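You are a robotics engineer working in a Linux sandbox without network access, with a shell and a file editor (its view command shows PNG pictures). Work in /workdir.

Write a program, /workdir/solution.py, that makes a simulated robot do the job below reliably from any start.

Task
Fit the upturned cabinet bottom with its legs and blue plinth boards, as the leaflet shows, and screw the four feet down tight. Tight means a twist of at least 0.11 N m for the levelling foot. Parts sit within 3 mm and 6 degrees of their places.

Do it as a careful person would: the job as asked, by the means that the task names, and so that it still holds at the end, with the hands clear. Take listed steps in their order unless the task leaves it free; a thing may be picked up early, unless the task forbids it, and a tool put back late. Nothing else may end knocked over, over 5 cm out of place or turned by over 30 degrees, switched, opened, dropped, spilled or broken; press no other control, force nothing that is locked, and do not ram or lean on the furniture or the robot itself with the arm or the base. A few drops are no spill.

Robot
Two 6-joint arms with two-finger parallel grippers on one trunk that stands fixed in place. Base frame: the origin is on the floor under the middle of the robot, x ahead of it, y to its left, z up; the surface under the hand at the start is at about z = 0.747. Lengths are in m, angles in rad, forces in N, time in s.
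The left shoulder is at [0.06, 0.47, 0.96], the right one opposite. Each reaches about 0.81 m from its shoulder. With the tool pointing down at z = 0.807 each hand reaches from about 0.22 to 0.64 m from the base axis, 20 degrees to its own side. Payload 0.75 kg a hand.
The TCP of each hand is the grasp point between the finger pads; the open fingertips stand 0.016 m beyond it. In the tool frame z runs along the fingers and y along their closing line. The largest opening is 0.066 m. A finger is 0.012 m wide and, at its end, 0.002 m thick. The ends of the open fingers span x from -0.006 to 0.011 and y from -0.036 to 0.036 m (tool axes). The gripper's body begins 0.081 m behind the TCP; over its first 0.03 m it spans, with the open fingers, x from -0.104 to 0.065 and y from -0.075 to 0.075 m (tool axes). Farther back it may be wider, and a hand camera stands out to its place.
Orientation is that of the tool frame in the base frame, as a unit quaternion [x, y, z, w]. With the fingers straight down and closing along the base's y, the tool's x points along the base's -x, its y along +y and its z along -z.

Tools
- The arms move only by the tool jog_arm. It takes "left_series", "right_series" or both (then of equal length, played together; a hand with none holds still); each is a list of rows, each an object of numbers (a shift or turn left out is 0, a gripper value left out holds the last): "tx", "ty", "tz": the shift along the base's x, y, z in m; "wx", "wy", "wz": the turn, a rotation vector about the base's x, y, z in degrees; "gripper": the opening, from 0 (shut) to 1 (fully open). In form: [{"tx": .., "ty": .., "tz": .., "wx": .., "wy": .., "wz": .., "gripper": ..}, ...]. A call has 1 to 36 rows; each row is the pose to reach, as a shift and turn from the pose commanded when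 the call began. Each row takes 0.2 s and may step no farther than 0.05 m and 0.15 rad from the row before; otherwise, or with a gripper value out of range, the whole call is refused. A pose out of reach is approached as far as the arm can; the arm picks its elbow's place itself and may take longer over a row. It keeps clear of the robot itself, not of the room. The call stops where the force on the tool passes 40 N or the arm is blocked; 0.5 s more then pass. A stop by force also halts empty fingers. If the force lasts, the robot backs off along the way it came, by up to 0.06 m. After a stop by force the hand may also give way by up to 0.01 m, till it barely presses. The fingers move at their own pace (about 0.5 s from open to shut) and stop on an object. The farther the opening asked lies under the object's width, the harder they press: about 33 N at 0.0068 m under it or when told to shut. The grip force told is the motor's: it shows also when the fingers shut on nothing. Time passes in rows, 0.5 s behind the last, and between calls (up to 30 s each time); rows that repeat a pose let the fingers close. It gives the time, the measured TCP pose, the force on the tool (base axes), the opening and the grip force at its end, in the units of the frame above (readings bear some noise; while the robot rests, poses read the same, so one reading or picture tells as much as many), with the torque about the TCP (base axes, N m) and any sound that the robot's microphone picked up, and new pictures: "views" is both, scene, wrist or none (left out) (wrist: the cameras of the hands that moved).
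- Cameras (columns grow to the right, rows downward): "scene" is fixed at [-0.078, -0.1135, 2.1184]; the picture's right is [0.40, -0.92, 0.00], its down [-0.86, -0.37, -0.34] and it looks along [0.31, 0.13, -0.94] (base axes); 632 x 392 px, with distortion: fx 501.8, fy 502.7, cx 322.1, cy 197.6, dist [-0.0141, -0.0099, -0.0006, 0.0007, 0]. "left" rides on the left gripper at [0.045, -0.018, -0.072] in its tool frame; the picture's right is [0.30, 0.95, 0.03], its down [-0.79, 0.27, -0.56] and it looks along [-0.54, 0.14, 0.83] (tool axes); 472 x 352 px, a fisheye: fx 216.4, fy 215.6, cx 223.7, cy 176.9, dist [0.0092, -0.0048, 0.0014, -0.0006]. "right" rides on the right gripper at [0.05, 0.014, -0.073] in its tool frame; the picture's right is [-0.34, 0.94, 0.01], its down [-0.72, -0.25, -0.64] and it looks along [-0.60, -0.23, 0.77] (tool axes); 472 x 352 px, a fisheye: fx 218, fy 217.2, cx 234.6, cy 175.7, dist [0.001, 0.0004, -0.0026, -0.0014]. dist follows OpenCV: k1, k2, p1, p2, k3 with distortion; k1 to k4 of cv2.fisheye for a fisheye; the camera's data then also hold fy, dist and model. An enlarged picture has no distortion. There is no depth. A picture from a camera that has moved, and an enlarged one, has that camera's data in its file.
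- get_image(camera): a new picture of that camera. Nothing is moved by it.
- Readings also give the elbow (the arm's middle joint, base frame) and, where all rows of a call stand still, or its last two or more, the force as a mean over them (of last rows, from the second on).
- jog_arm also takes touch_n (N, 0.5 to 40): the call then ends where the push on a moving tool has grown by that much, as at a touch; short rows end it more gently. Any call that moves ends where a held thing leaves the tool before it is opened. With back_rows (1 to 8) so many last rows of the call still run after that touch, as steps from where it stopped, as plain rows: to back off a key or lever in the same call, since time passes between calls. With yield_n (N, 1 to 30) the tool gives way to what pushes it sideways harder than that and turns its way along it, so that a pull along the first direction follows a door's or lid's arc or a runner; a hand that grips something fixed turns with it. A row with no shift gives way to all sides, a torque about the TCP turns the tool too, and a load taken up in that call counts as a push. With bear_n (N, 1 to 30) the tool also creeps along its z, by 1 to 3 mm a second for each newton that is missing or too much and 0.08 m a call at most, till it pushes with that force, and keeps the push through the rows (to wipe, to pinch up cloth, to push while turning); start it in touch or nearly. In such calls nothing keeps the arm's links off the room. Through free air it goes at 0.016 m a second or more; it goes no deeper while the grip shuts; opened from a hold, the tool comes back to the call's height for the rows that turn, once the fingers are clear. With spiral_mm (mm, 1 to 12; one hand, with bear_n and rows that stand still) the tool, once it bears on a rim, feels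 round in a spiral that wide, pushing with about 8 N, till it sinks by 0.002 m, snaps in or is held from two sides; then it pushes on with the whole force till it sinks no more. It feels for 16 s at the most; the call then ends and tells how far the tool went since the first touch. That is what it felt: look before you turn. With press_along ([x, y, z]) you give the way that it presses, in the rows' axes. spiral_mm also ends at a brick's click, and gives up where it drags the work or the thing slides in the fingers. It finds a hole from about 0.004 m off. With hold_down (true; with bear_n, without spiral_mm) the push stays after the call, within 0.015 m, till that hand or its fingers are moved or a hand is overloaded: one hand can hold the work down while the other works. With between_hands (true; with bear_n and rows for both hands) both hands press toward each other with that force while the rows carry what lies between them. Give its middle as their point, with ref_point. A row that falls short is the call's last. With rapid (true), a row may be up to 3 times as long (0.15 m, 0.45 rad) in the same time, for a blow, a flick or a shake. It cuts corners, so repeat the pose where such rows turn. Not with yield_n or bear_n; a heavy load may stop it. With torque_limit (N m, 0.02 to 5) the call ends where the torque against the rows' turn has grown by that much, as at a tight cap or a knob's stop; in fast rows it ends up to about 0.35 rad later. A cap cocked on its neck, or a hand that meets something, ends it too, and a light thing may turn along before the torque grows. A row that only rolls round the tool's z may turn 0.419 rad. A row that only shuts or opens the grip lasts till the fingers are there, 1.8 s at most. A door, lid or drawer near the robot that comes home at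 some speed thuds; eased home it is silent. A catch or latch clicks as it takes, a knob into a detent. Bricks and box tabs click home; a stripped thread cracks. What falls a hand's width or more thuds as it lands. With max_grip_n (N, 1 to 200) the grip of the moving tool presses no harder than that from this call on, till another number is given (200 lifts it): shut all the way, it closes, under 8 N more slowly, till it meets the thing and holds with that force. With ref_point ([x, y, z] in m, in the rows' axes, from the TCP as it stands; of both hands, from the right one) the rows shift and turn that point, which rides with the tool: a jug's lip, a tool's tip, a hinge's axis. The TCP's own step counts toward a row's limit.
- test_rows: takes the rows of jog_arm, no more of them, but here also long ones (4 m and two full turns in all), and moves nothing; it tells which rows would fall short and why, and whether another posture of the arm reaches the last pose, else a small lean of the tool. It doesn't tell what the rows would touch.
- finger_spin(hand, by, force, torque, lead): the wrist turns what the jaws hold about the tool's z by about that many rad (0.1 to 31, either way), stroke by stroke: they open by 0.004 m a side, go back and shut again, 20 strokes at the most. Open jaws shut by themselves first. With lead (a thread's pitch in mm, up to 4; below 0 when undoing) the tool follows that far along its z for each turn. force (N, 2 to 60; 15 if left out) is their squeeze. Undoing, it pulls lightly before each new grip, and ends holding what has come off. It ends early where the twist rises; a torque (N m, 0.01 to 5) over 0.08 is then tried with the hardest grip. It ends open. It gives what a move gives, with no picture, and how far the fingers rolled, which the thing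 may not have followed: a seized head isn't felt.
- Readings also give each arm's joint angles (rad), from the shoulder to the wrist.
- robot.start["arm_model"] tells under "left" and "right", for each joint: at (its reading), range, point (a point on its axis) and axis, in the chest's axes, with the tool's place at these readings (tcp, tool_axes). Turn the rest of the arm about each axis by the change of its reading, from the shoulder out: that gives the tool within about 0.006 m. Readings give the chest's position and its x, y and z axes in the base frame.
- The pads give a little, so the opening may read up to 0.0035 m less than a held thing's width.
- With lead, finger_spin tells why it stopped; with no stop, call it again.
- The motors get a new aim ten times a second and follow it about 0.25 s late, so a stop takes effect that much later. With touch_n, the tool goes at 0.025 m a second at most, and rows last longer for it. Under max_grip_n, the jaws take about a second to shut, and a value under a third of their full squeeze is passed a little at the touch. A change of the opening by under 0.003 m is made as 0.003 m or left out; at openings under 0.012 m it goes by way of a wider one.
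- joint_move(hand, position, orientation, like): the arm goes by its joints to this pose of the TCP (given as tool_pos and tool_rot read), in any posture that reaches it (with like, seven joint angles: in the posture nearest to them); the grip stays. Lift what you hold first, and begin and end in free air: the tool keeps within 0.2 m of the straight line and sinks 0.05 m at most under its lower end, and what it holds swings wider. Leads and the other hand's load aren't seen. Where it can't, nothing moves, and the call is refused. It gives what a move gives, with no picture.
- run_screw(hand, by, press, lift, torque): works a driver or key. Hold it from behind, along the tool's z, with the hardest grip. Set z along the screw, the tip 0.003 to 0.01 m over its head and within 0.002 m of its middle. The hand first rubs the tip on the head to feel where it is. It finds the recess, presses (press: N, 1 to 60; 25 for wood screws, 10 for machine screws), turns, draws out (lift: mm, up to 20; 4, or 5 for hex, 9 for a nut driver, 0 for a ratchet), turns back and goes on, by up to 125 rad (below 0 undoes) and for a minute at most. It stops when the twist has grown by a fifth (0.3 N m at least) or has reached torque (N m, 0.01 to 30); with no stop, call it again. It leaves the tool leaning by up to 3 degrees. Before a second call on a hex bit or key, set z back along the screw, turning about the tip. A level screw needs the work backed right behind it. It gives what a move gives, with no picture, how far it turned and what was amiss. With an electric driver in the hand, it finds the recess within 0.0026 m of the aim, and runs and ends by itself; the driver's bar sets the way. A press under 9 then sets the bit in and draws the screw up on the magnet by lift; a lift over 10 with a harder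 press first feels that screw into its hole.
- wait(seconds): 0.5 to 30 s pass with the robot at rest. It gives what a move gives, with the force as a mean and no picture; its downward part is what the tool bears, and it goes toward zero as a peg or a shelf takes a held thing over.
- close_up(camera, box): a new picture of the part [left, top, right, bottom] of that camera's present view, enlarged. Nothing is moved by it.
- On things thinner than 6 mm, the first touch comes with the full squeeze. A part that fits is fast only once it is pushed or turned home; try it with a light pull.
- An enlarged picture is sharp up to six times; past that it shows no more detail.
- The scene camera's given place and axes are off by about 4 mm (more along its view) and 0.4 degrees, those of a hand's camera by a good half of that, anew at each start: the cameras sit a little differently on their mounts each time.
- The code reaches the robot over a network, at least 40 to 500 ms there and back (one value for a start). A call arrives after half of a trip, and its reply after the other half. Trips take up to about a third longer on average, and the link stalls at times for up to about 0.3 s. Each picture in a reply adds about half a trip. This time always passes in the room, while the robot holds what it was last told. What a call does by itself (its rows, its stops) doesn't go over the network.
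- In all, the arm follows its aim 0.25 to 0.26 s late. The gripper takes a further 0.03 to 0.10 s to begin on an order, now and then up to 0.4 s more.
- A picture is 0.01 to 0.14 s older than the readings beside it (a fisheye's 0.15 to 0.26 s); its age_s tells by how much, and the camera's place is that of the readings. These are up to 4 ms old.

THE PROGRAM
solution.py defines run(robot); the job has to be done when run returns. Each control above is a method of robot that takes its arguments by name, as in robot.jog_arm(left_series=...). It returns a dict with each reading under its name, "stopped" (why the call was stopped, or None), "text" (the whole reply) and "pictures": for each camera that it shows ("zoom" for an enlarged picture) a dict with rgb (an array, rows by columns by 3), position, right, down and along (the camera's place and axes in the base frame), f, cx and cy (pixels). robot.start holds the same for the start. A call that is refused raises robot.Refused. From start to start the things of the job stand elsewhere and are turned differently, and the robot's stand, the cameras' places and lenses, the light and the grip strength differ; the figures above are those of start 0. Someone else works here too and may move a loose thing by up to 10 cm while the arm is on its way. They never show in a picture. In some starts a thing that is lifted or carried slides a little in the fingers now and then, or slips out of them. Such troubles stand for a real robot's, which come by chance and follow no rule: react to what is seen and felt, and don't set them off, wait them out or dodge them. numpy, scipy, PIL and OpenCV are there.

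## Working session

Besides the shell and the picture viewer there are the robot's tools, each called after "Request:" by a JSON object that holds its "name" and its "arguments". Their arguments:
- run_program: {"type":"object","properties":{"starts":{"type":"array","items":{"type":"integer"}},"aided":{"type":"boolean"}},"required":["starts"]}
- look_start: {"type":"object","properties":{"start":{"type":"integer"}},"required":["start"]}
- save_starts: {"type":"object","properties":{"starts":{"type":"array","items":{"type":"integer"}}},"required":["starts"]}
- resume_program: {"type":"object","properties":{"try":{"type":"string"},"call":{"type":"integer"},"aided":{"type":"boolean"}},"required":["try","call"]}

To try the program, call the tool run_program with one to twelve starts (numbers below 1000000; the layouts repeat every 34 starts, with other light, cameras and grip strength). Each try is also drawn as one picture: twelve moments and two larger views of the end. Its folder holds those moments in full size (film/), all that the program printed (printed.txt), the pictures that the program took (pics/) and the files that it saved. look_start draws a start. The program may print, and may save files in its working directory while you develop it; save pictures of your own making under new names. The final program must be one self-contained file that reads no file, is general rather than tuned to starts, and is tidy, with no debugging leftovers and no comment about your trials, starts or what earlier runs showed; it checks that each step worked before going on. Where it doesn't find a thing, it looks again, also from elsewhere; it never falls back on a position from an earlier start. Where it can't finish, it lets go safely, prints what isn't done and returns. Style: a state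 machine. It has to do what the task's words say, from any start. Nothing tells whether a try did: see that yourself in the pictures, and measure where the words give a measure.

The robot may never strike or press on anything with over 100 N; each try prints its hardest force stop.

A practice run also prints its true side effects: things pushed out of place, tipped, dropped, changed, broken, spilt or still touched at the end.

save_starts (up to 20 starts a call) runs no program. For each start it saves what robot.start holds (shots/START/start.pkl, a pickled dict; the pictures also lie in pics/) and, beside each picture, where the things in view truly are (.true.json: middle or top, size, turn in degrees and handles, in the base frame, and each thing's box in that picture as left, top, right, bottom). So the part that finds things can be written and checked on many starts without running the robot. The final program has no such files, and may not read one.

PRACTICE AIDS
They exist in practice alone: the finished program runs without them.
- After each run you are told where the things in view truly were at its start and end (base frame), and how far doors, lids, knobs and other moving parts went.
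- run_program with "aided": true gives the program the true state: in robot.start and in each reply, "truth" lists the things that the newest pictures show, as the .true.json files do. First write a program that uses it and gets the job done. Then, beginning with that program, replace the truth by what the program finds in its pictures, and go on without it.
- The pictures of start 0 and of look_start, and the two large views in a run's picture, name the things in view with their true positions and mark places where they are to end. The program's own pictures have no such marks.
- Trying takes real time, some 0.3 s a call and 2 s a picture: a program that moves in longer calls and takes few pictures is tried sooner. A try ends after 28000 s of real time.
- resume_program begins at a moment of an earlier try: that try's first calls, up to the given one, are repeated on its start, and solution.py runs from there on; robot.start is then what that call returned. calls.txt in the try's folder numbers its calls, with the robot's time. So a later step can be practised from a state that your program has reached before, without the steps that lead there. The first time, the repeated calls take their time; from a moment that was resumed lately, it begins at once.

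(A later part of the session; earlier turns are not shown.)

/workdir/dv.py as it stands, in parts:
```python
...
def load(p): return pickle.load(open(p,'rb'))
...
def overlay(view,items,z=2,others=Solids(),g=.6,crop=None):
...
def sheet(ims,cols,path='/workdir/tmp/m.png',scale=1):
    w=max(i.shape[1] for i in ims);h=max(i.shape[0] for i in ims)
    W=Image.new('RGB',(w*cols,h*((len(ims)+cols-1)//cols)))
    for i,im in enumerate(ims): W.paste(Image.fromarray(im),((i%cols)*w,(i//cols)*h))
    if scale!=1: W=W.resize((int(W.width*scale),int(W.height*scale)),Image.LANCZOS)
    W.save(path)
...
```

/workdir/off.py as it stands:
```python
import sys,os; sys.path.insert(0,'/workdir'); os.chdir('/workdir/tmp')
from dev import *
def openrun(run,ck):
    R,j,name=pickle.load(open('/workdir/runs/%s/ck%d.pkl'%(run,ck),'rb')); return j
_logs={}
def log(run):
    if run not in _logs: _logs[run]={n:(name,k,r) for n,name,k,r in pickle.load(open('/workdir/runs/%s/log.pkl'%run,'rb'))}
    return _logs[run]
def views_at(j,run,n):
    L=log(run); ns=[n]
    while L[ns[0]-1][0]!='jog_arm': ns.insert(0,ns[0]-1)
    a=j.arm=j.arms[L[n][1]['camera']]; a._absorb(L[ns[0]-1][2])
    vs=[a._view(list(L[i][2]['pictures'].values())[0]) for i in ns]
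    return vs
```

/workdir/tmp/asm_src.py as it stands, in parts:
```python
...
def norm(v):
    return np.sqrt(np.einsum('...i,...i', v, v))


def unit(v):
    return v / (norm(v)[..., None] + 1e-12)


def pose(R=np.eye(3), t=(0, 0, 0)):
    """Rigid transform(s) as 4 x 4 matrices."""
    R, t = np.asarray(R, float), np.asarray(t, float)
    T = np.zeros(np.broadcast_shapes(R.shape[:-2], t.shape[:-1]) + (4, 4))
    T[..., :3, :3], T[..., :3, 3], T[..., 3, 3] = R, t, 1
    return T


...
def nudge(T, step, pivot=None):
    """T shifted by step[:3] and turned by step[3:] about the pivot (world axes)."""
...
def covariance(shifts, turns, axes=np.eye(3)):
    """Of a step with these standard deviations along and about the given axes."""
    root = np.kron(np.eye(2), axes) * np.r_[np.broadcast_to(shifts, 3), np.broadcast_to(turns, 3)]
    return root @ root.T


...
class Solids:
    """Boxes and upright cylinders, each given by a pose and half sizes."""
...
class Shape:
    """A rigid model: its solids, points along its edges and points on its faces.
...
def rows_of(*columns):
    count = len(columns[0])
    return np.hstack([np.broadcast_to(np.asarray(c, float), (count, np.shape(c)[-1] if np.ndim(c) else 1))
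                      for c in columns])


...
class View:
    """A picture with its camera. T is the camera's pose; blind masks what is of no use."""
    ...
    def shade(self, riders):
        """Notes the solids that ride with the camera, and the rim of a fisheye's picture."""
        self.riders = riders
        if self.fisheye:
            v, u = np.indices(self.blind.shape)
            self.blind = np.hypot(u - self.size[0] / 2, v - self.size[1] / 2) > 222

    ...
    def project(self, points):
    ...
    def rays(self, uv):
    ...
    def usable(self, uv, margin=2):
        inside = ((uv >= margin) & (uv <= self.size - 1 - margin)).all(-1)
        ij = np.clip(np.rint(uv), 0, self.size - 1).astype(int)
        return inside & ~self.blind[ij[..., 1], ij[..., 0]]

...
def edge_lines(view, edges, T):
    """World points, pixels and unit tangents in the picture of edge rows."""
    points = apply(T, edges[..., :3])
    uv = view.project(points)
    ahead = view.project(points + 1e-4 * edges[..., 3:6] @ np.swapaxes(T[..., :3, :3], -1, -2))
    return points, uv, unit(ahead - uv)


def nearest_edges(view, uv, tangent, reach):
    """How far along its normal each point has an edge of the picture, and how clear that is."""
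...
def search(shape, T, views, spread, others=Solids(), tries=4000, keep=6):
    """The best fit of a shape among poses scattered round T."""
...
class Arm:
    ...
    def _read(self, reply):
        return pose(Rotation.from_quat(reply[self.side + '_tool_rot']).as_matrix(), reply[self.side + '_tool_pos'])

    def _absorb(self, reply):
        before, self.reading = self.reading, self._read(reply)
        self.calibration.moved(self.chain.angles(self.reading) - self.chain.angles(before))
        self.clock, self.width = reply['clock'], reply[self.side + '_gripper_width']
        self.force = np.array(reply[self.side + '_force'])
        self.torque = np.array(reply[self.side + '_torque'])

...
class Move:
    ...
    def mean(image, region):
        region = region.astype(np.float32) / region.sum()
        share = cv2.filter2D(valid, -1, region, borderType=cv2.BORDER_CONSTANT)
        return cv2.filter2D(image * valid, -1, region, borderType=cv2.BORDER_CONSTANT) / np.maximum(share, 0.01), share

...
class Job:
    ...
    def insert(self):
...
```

View /workdir/tmp/m.png

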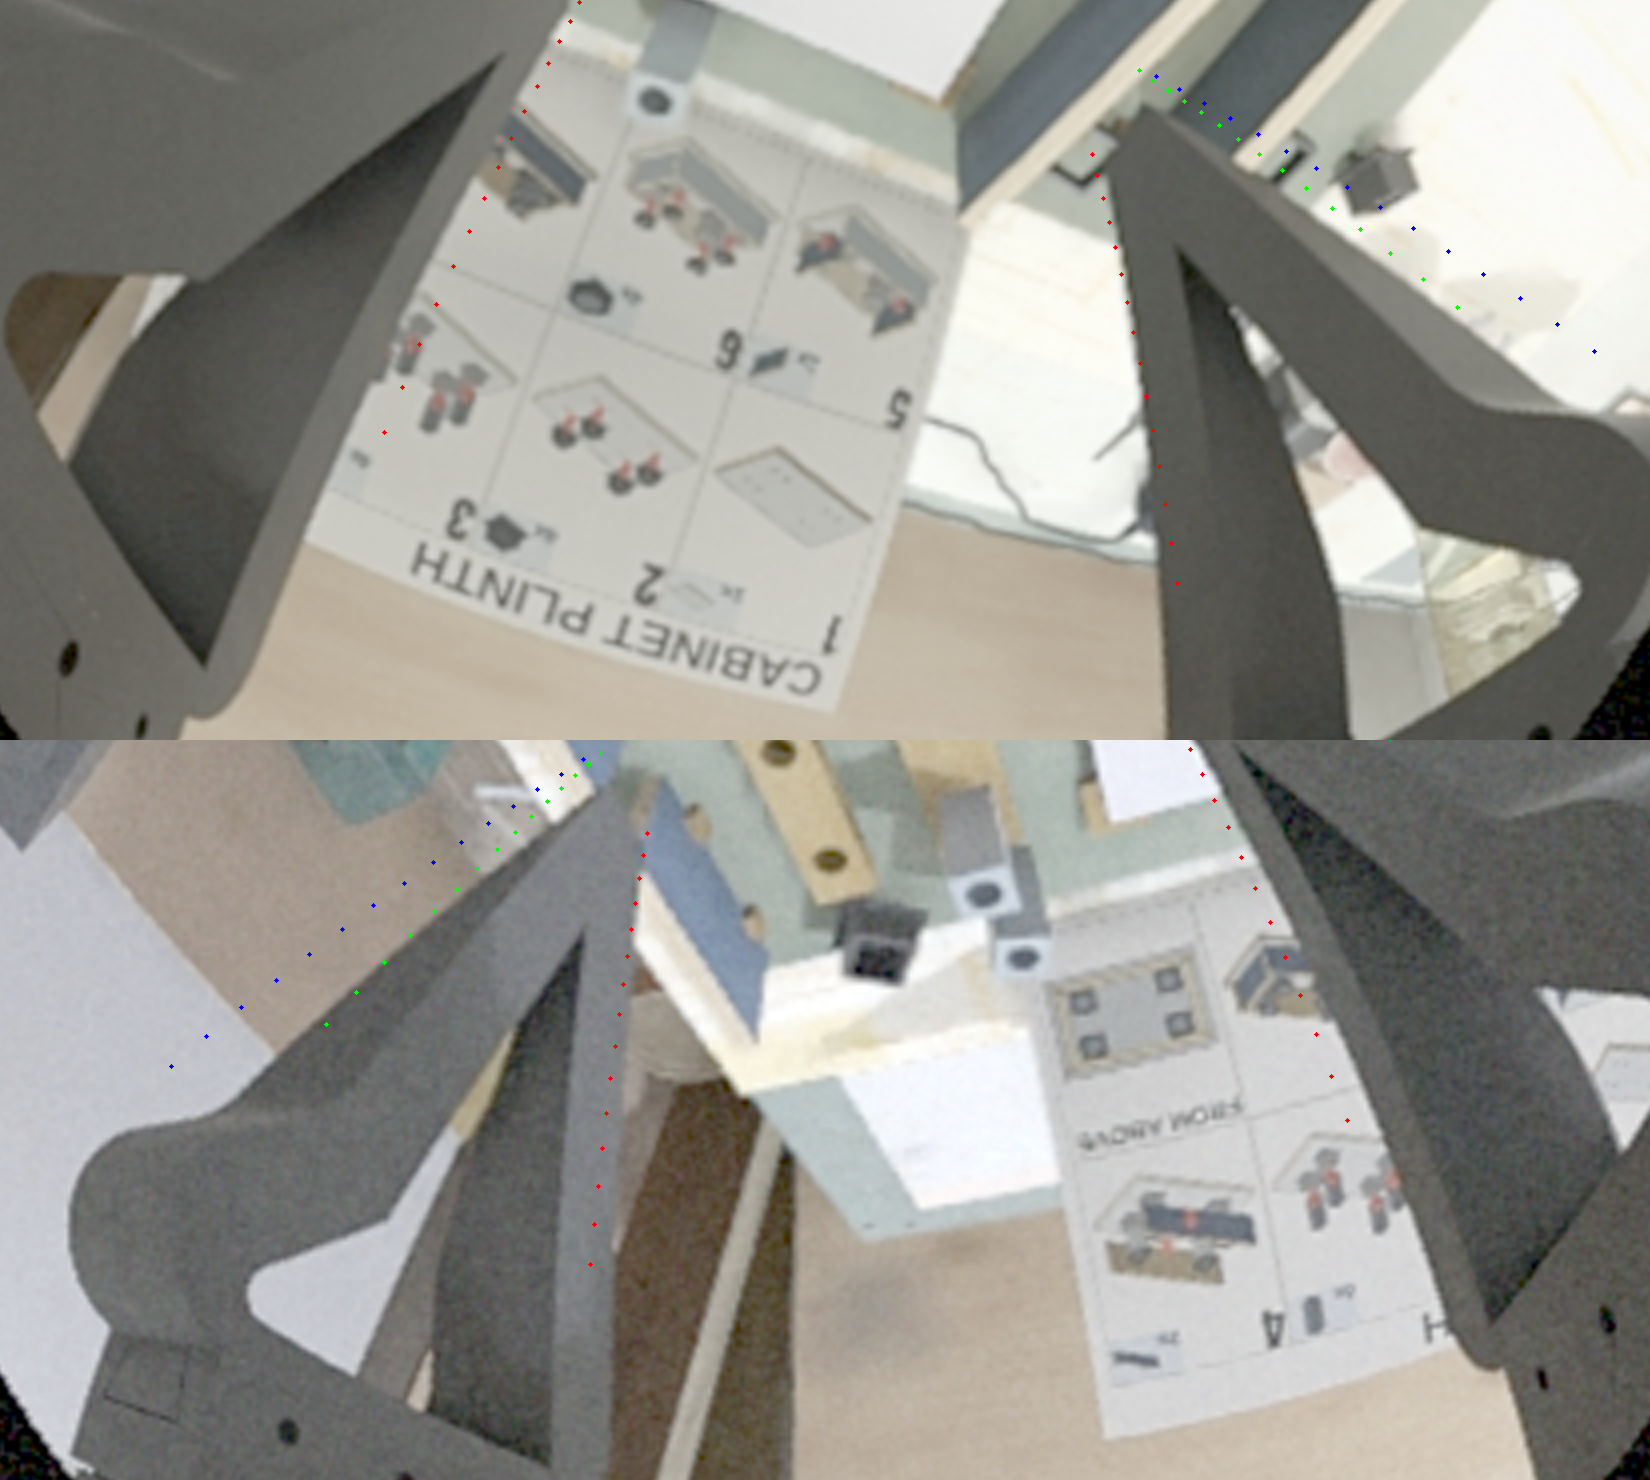

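```bash
cd /workdir; cat > tmp/f2.py <<'E'
import sys; sys.path.insert(0,'/workdir')
from off import *
run='019_start0'
j=openrun(run,sorted(int(f[2:-4]) for f in os.listdir('/workdir/runs/'+run) if f.startswith('ck'))[0])
def bp(v,px,side,dy):
    d=v.rays((np.array(px)+[100,560-dy])/4-.5); return (v.eye+d*(side*.033-v.eye[1])/d[1])*1e3
v=j.sightings[0][0]; v.T=v.arm.calibration.mount
for n,p,s in (('tip+',(1143,105),1),('tip-',(1106,160),1),('apex',(1180,243),1),('bend',(1420,527),1),('+xbend',(1465,400),1),('-x',(1168,735),1),('apex',(503,52),-1),('bottom',(207,668),-1),('bend',(205,277),-1),('-x',(250,670),-1),('bedge',(10,365),-1)): print(n,s,bp(v,p,s,0))
v=j.sightings[-2][0]; v.T=v.arm.calibration.mount
for n,p,s in (('tip+',(605,787),-1),('tip-',(650,845),-1),('apex',(583,930),-1),('bottom',(552,1470),-1),('bend',(388,1218),-1),('hole',(288,1432),-1),('bedge',(270,1325),-1),('apex',(1238,748),1),('bottom',(1490,1325),1),('hole',(1608,1320),1),('hole2',(1542,1382),1),('bend',(1540,988),1)): print(n,s,bp(v,p,s,740))
E
python tmp/f2.py
```

```text
tip+ 1 [ 8.84 33.   11.26]
tip- 1 [-0.21 33.   12.24]
apex 1 [ 4.66 33.   -9.42]
bend 1 [ 14.53  33.   -50.39]
+xbend 1 [ 21.86  33.   -45.55]
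-x 1 [-15.58  33.   -52.61]
apex -1 [  8.49 -33.   -15.77]
bottom -1 [  3.44 -33.   -64.34]
bend -1 [ 21.17 -33.   -55.62]
-x -1 [ -2.76 -33.   -62.09]
bedge -1 [ 26.57 -33.   -64.81]
tip+ -1 [  8.04 -33.    12.66]
tip- -1 [ -3.17 -33.    14.89]
apex -1 [  3.4  -33.    -8.09]
bottom -1 [ -9.65 -33.   -60.24]
bend -1 [ 13.94 -33.   -48.68]
hole -1 [ 16.66 -33.   -66.03]
bedge -1 [ 20.21 -33.   -60.3 ]
apex 1 [  7.55  33.   -13.47]
bottom 1 [  2.45  33.   -62.39]
hole 1 [ 15.61  33.   -67.28]
hole2 1 [  6.88  33.   -67.34]
bend 1 [ 22.61  33.   -54.99]
```

```bash
cd /workdir; cat > tmp/f3.py <<'E'
import sys; sys.path.insert(0,'/workdir')
from off import *
run='019_start0'
j=openrun(run,sorted(int(f[2:-4]) for f in os.listdir('/workdir/runs/'+run) if f.startswith('ck'))[0])
vl=j.sightings[0][0]; vl.T=vl.arm.calibration.mount; vr=j.sightings[-2][0]; vr.T=vr.arm.calibration.mount
def tri(obs):
    def r(p): return np.concatenate([v.project(np.array([p[0],s*(33+p[1]),p[2]])*MM)-((np.array(px)+[100,560-(740 if v is vr else 0)])/4-.5) for v,px,s in obs])
    return least_squares(r,[5,2,-30]).x
apex=tri([(vl,(1180,243),1),(vl,(503,52),-1),(vr,(583,930),-1),(vr,(1238,748),1)])
bend=tri([(vl,(1420,527),1),(vl,(205,277),-1),(vr,(388,1218),-1),(vr,(1540,988),1)])
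bot=tri([(vl,(207,668),-1),(vr,(552,1470),-1),(vr,(1490,1325),1)])
print(apex,bend,bot)
W=np.array([[(-2.5,0,15),bot-[4.5,0,0]],[(-2.5,0,15),(7,0,15)],[(7,1.5,15),(21,12,-30)],[apex,bot],[apex,bend],[bot,bot+[22,0,0]]],float)
def wire(W,w):
    rows=[]
    for s in(-1,1):
        for a,b in (W*MM+[0,w/2,0])*[1,s,1]:
            n=int(np.clip(norm(b-a)/2e-3,6,16)); rows.append(rows_of(a+np.outer((np.arange(n)+1)/(n+1),b-a),unit(b-a),-s*Y,-s*Y,0))
    S=Shape(edges=np.vstack(rows)); S.middle=np.zeros(3); return S,[len(r) for r in rows]
V=[]
for s in range(40):
    st=load('/workdir/shots/%d/start.pkl'%s)
    for side in('left','right'):
        v=View(st['pictures'][side]); v.shade(Solids()); T=pose(Rotation.from_quat(st[side+'_tool_rot']).as_matrix(),st[side+'_tool_pos']); v.T=inv(T)@v.T; v.w=st[side+'_gripper_width']; v.E=pose(); V.append(v)
print(np.ptp([v.w for v in V]),np.std([v.eye for v in V[::2]],0)*1e3,np.mean([v.eye for v in V[::2]],0)*1e3)
for it in range(9):
    sc=[]
    for v in V:
        S,cnt=wire(W,v.w); S.middle=v.eye
        f=_search_(S,pose(),[v],covariance(2.5*MM,.005),tries=2000,keep=3) if 0 else search(S,pose(),[v],covariance(2.5*MM,.005),tries=2000,keep=3); v.E=f.T; v.sc=f.score; sc.append(f.score)
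    D=np.array([gap(pose(),v.E,v.eye) for v in V]); m=np.median(D,0) if it<4 else D.mean(0)
    print(it,'score',np.percentile(sc,[0,10,50,100]),'mean',m*U,'sd',D.std(0)*U)
    reach=[8,6,5,4,3,2,2,2,2][it]
    for e in range(len(W)):
        obs=[]
        for v in V:
            for s in(-1,1):
                t=np.linspace(.12,.88,12)[:,None]; a,b=(W[e]*MM+[0,v.w/2,0])*[1,s,1]; ed=np.c_[a+t*(b-a),np.tile(unit(b-a),(12,1))]
                p,uv,tg=edge_lines(v,ed,v.E); n,off,cl=nearest_edges(v,uv,tg,reach); ok=v.usable(uv)
                sl=((v.project(p[:,None]+1e-5*np.eye(3))-uv[:,None])*n[:,None]).sum(2)/1e-2*[1,s,1]
                obs.append(np.c_[sl*(1-t),sl*t,off,cl*ok])
        o=np.vstack(obs); d=np.zeros(6)
        for _ in range(8):
            w=o[:,7]/(1+((o[:,6]-o[:,:6]@d)/(reach/3))**2)**2; d=np.linalg.solve(o[:,:6].T@(o[:,:6]*w[:,None])+3*np.eye(6),o[:,:6].T@(w*o[:,6]))
        W[e]+=d.reshape(2,3)
        if it==8: print('  edge',e,'clear %.2f'%o[:,7].mean(),'mad %.2f'%np.median(abs(o[:,6]-o[:,:6]@d)))
    W+=m[:3]*1e3
print(W.reshape(-1,6)); print(np.sort(abs(D[:,:3]*1e3),0)[-4:])
ims=[]
for v in sorted(V,key=lambda v:v.sc)[:2]+V[:2]: ims.append(overlay(v,[(wire(W-m[:3]*1e3,v.w)[0],v.E)],z=2,g=.5))
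sheet(ims,2)
E
python tmp/f3.py
```

```text
[ 1.95  2.52 -5.59] [  8.26   8.82 -45.61] [-21.96   9.43 -57.85]
0.00020000000000000573 [3.29 3.6  1.88] [ 50.08 -13.75 -73.01]
0 score [0.3  0.44 0.59 0.68] mean [-0.33 -0.38  2.12 -0.    0.03  0.02] sd [1.98 1.55 2.33 0.04 0.03 0.03]
1 score [0.59 0.73 0.79 0.89] mean [ 0.4  -0.46  0.14  0.02 -0.01  0.01] sd [2.12 1.54 2.37 0.04 0.03 0.04]
2 score [0.61 0.72 0.78 0.88] mean [ 0.42 -0.5  -0.39  0.01 -0.01  0.02] sd [2.04 1.53 2.18 0.04 0.03 0.04]
3 score [0.63 0.67 0.74 0.87] mean [ 0.5  -0.49 -0.09  0.01 -0.01  0.02] sd [1.97 1.54 2.04 0.04 0.03 0.04]
4 score [0.61 0.65 0.73 0.87] mean [ 0.55 -0.43 -0.62  0.01 -0.01  0.01] sd [1.92 1.6  1.98 0.04 0.03 0.04]
5 score [0.59 0.63 0.72 0.86] mean [ 0.39 -0.43 -0.39  0.01 -0.01  0.01] sd [1.89 1.66 1.84 0.04 0.03 0.04]
6 score [0.47 0.58 0.72 0.89] mean [ 0.41 -0.41 -0.69  0.02 -0.01  0.01] sd [1.78 1.73 1.62 0.04 0.03 0.05]
7 score [0.46 0.53 0.73 0.89] mean [ 0.42 -0.3  -0.79  0.02 -0.01  0.  ] sd [1.67 1.76 1.6  0.04 0.03 0.04]
8 score [0.45 0.52 0.74 0.89] mean [ 0.46 -0.31 -0.95  0.02 -0.02  0.  ] sd [1.68 1.76 1.6  0.04 0.03 0.04]
  edge 0 clear 0.85 mad 0.17
  edge 1 clear 0.83 mad 0.26
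  edge 2 clear 0.91 mad 0.19
  edge 3 clear 0.83 mad 0.17
  edge 4 clear 0.92 mad 0.22
  edge 5 clear 0.28 mad 1.49
[[  2.25  -2.71  12.93 -23.61   4.35 -59.5 ]
 [  0.86  -2.5   11.03  10.34  -2.38  11.48]
 [ 10.61  -2.14  12.89  19.34  17.06 -31.02]
 [  4.49  -0.66  -6.67 -14.91   4.55 -61.07]
 [  5.11  -0.55  -7.11  13.25   3.17 -47.13]
 [-18.66   3.83 -59.99   3.35   3.92 -59.99]]
[[3.46 3.95 3.27]
 [3.62 4.43 3.73]
 [4.56 4.82 4.51]
 [5.54 5.35 5.01]]
```

View /workdir/tmp/m.png

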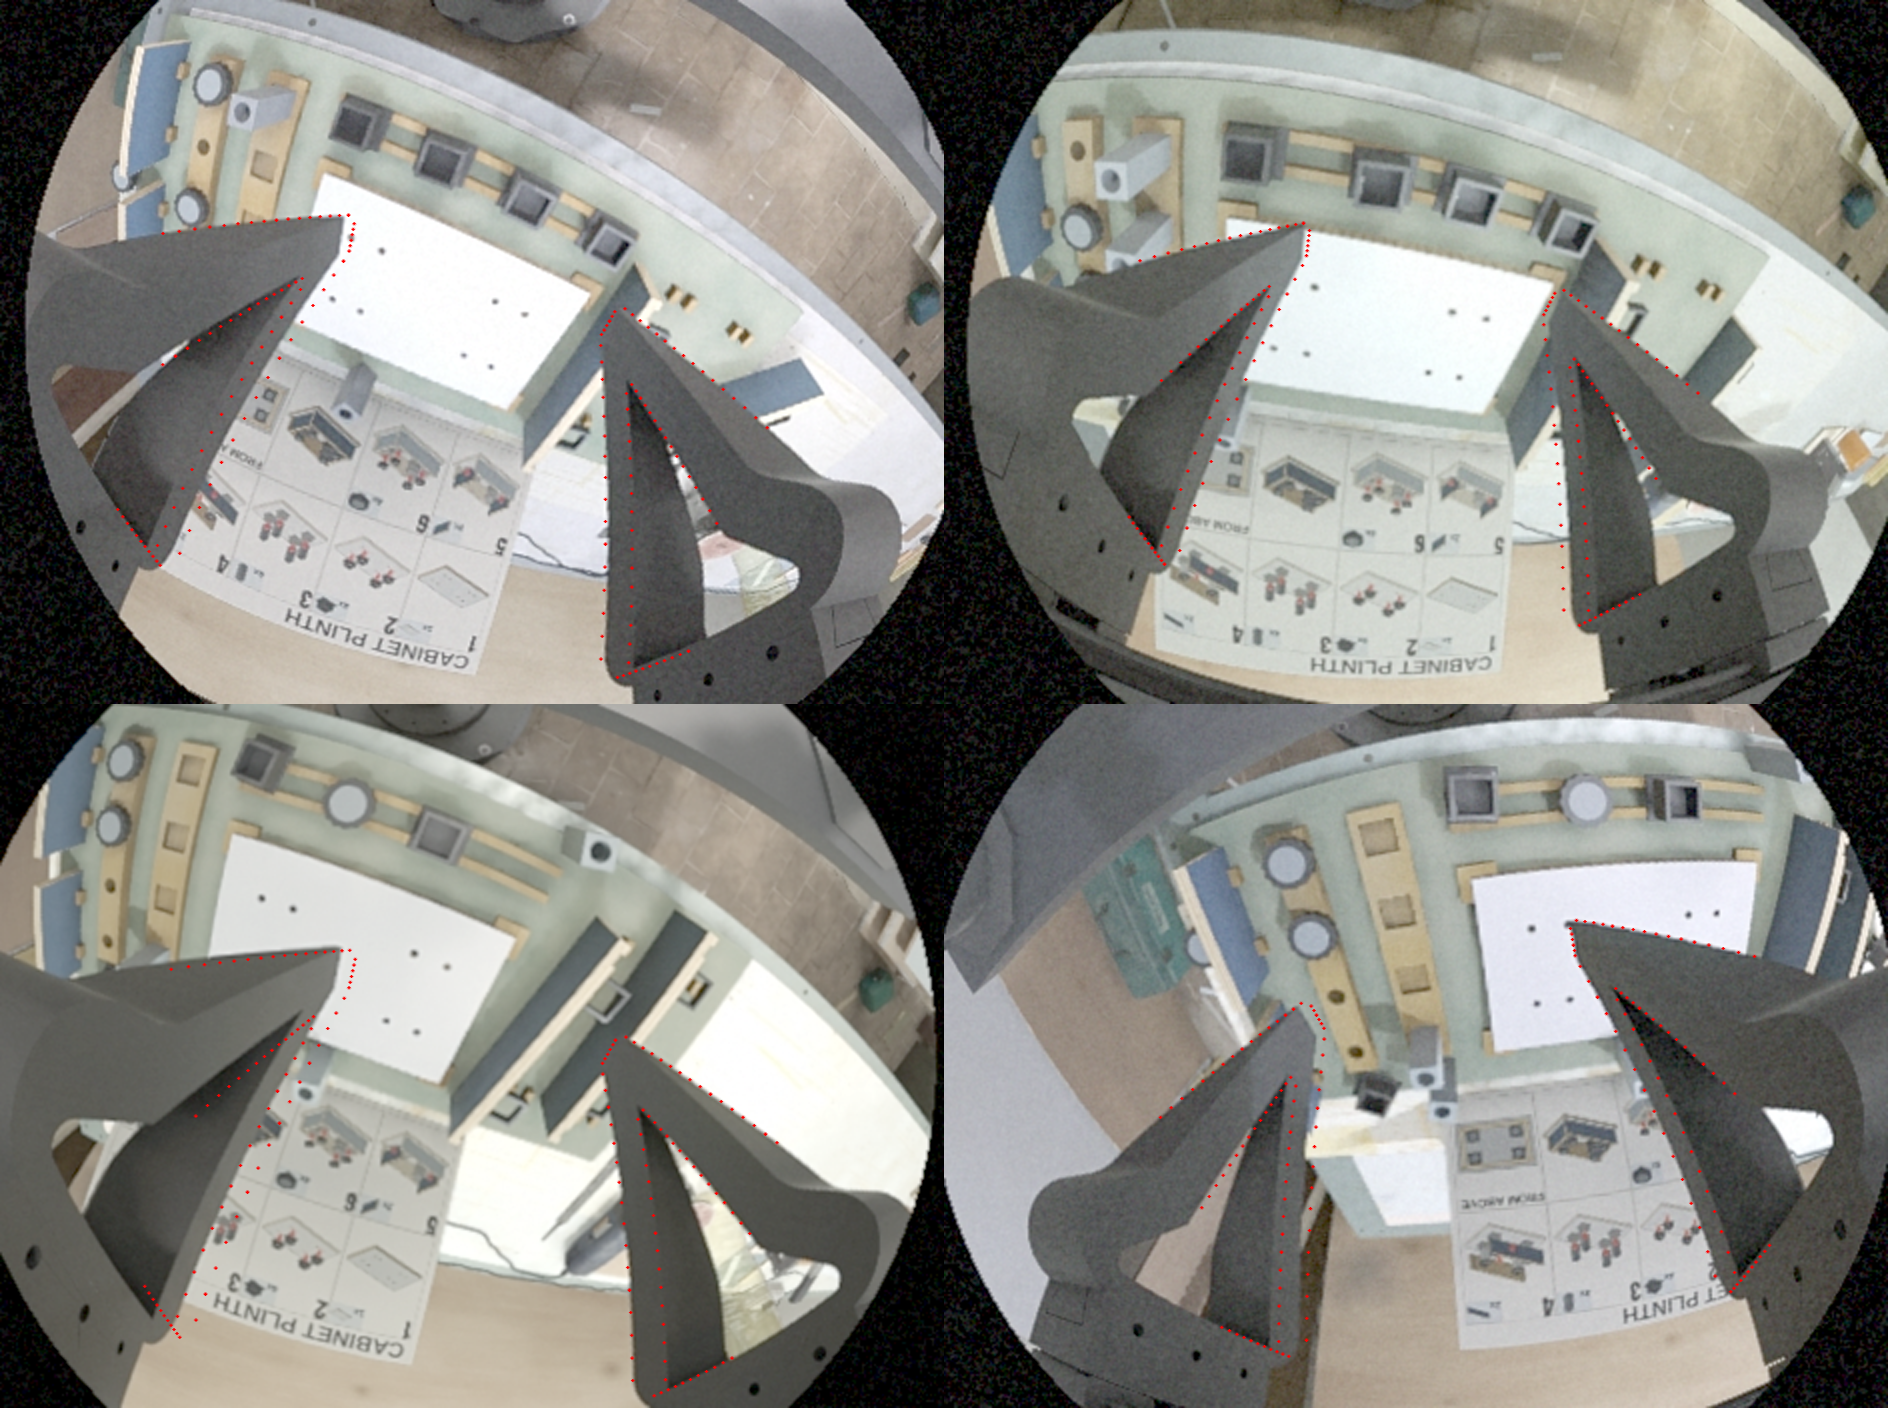

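```bash
cd /workdir; python - <<'E'
s=open('tmp/f3.py').read()
a=s.index('for it in range(9):')
s=s[:a]+'''
W=np.array([[(-1.5,0,15),(-26,8,-57)],[(-1.5,0,15),(8,0,15)],[(8,1,15),(17,19,-29)],[(2,2.5,-5.5),(-19,8.5,-57)],[(2,2.5,-5.5),(9,7.5,-45)],[(-19,8.5,-57),(3,8.5,-57)]],float)
N=W.size
for it in range(12):
    if it in(0,3,6,11):
        for v in V:
            S,cnt=wire(W,v.w); S.middle=v.eye
            f=search(S,pose(),[v],covariance(2.5*MM,.005),tries=3000,keep=4); v.E=f.T; v.sc=f.score
        print('score',np.percentile([v.sc for v in V],[0,10,50,100]))
        if it==11: print('vs BA',(np.array([gap(pose(),v.E,v.eye) for v in V])-D).std(0)*U); break
    reach=[6,5,4,4,3,3,2,2,2,2,2][it]; blocks=[]
    for i,v in enumerate(V):
        rows=[]
        for e in range(len(W)):
            for s in(-1,1):
                t=np.linspace(.12,.88,12)[:,None]; a,b=(W[e]*MM+[0,v.w/2,0])*[1,s,1]; ed=np.c_[a+t*(b-a),np.tile(unit(b-a),(12,1))]
                p,uv,tg=edge_lines(v,ed,v.E); n,off,cl=nearest_edges(v,uv,tg,reach); ok=v.usable(uv)
                sl=((v.project(p[:,None]+1e-5*np.eye(3))-uv[:,None])*n[:,None]).sum(2)/1e-5
                Jw=np.zeros((12,N)); Jw[:,6*e:6*e+6]=np.c_[sl*[1,s,1]*(1-t),sl*[1,s,1]*t]*MM
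                rows.append(np.c_[Jw,sl,np.cross(p-v.eye,sl),off,cl*ok])
        blocks.append(np.vstack(rows))
    x=np.zeros(N+6*len(V)); D=np.array([gap(pose(),v.E,v.eye) for v in V]); K=np.linalg.inv(covariance(2*MM,.004))
    for _ in range(4):
        H=np.zeros((len(x),)*2); g=np.zeros(len(x)); H[:N,:N]=np.eye(N)*.5; res=[]
        for e in range(len(W)):
            u=unit(W[e,1]-W[e,0])
            for q in(0,3): H[6*e+q:6*e+q+3,6*e+q:6*e+q+3]+=1e3*np.outer(u,u)
        for k in(7,10): H[k,k]+=1e4; g[k]-=1e4*W.ravel()[k]
        for i,B in enumerate(blocks):
            ix=np.r_[:N,N+6*i:N+6*i+6]; J=B[:,:-2]; r=B[:,-2]-J@x[ix]; w=B[:,-1]/(1+(r/(reach/3))**2)**2/.5**2; res.append(abs(r).reshape(len(W),-1))
            H[np.ix_(ix,ix)]+=J.T@(J*w[:,None]); g[ix]+=J.T@(w*B[:,-2]); H[np.ix_(ix[N:],ix[N:])]+=K; g[ix[N:]]-=K@D[i]
        x=np.linalg.solve(H,g)
    W+=x[:N].reshape(W.shape)
    for i,v in enumerate(V): v.E=nudge(v.E,x[N+6*i:N+6*i+6],v.eye)
    D=np.array([gap(pose(),v.E,v.eye) for v in V])
    if it%3==1: print(it,'mean',D.mean(0)*U,'sd',D.std(0)*U,'mad',np.median(np.concatenate(res,1),1))
print(W.reshape(-1,6)); print(np.sort(abs(D[:,:3]*1e3),0)[-3:]); print(D[[0,1,42,43,50,51]]*U)
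sheet([overlay(v,[(wire(W,v.w)[0],v.E)],z=2,g=.5)[180:] for v in sorted(V,key=lambda v:v.sc)[:2]],2)
'''
open('tmp/f3.py','w').write(s)
E
python tmp/f3.py
```

```text
[ 1.95  2.52 -5.59] [  8.26   8.82 -45.61] [-21.96   9.43 -57.85]
0.00020000000000000573 [3.29 3.6  1.88] [ 50.08 -13.75 -73.01]
score [0.57 0.59 0.63 0.71]
1 mean [ 0.01 -0.46  0.04  0.07  0.    0.  ] sd [2.12 1.53 2.69 0.14 0.13 0.14] mad [0.12 0.16 0.1  0.1  0.1  0.16]
score [0.82 0.85 0.9  0.96]
4 mean [ 0.   -0.46  0.03  0.06 -0.    0.01] sd [2.12 1.53 2.72 0.13 0.11 0.14] mad [0.11 0.14 0.09 0.1  0.1  0.16]
score [0.81 0.85 0.9  0.96]
7 mean [ 0.   -0.46  0.02  0.06 -0.    0.01] sd [2.12 1.53 2.71 0.13 0.11 0.13] mad [0.11 0.14 0.09 0.1  0.1  0.15]
10 mean [ 0.   -0.46  0.03  0.06 -0.    0.01] sd [2.12 1.52 2.71 0.13 0.11 0.13] mad [0.11 0.14 0.09 0.1  0.1  0.15]
score [0.81 0.85 0.9  0.96]
vs BA [0.08 0.15 0.13 0.08 0.08 0.09]
[[ -1.53   0.    15.01 -27.18   7.01 -56.71]
 [ -1.5   -0.    15.62   8.     0.    15.74]
 [  8.55   1.75  15.41  17.24  20.81 -28.21]
 [  1.08   2.12  -5.17 -17.66   7.17 -57.69]
 [  2.76   2.22  -5.39  10.69   6.05 -44.87]
 [-19.     7.05 -56.01   3.     7.21 -56.02]]
[[4.11 3.83 5.9 ]
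 [4.39 4.01 6.07]
 [7.14 4.53 6.87]]
[[ 0.73 -0.34 -4.24  0.   -0.08 -0.02]
 [-0.49  0.56 -2.41  0.2   0.06 -0.16]
 [-3.85  0.79  3.88  0.19  0.1   0.15]
 [ 1.27 -1.86 -0.5  -0.15 -0.01  0.35]
 [-1.86 -0.62  2.36  0.09 -0.08  0.19]
 [-0.47 -2.4   1.6  -0.04  0.03 -0.03]]
```

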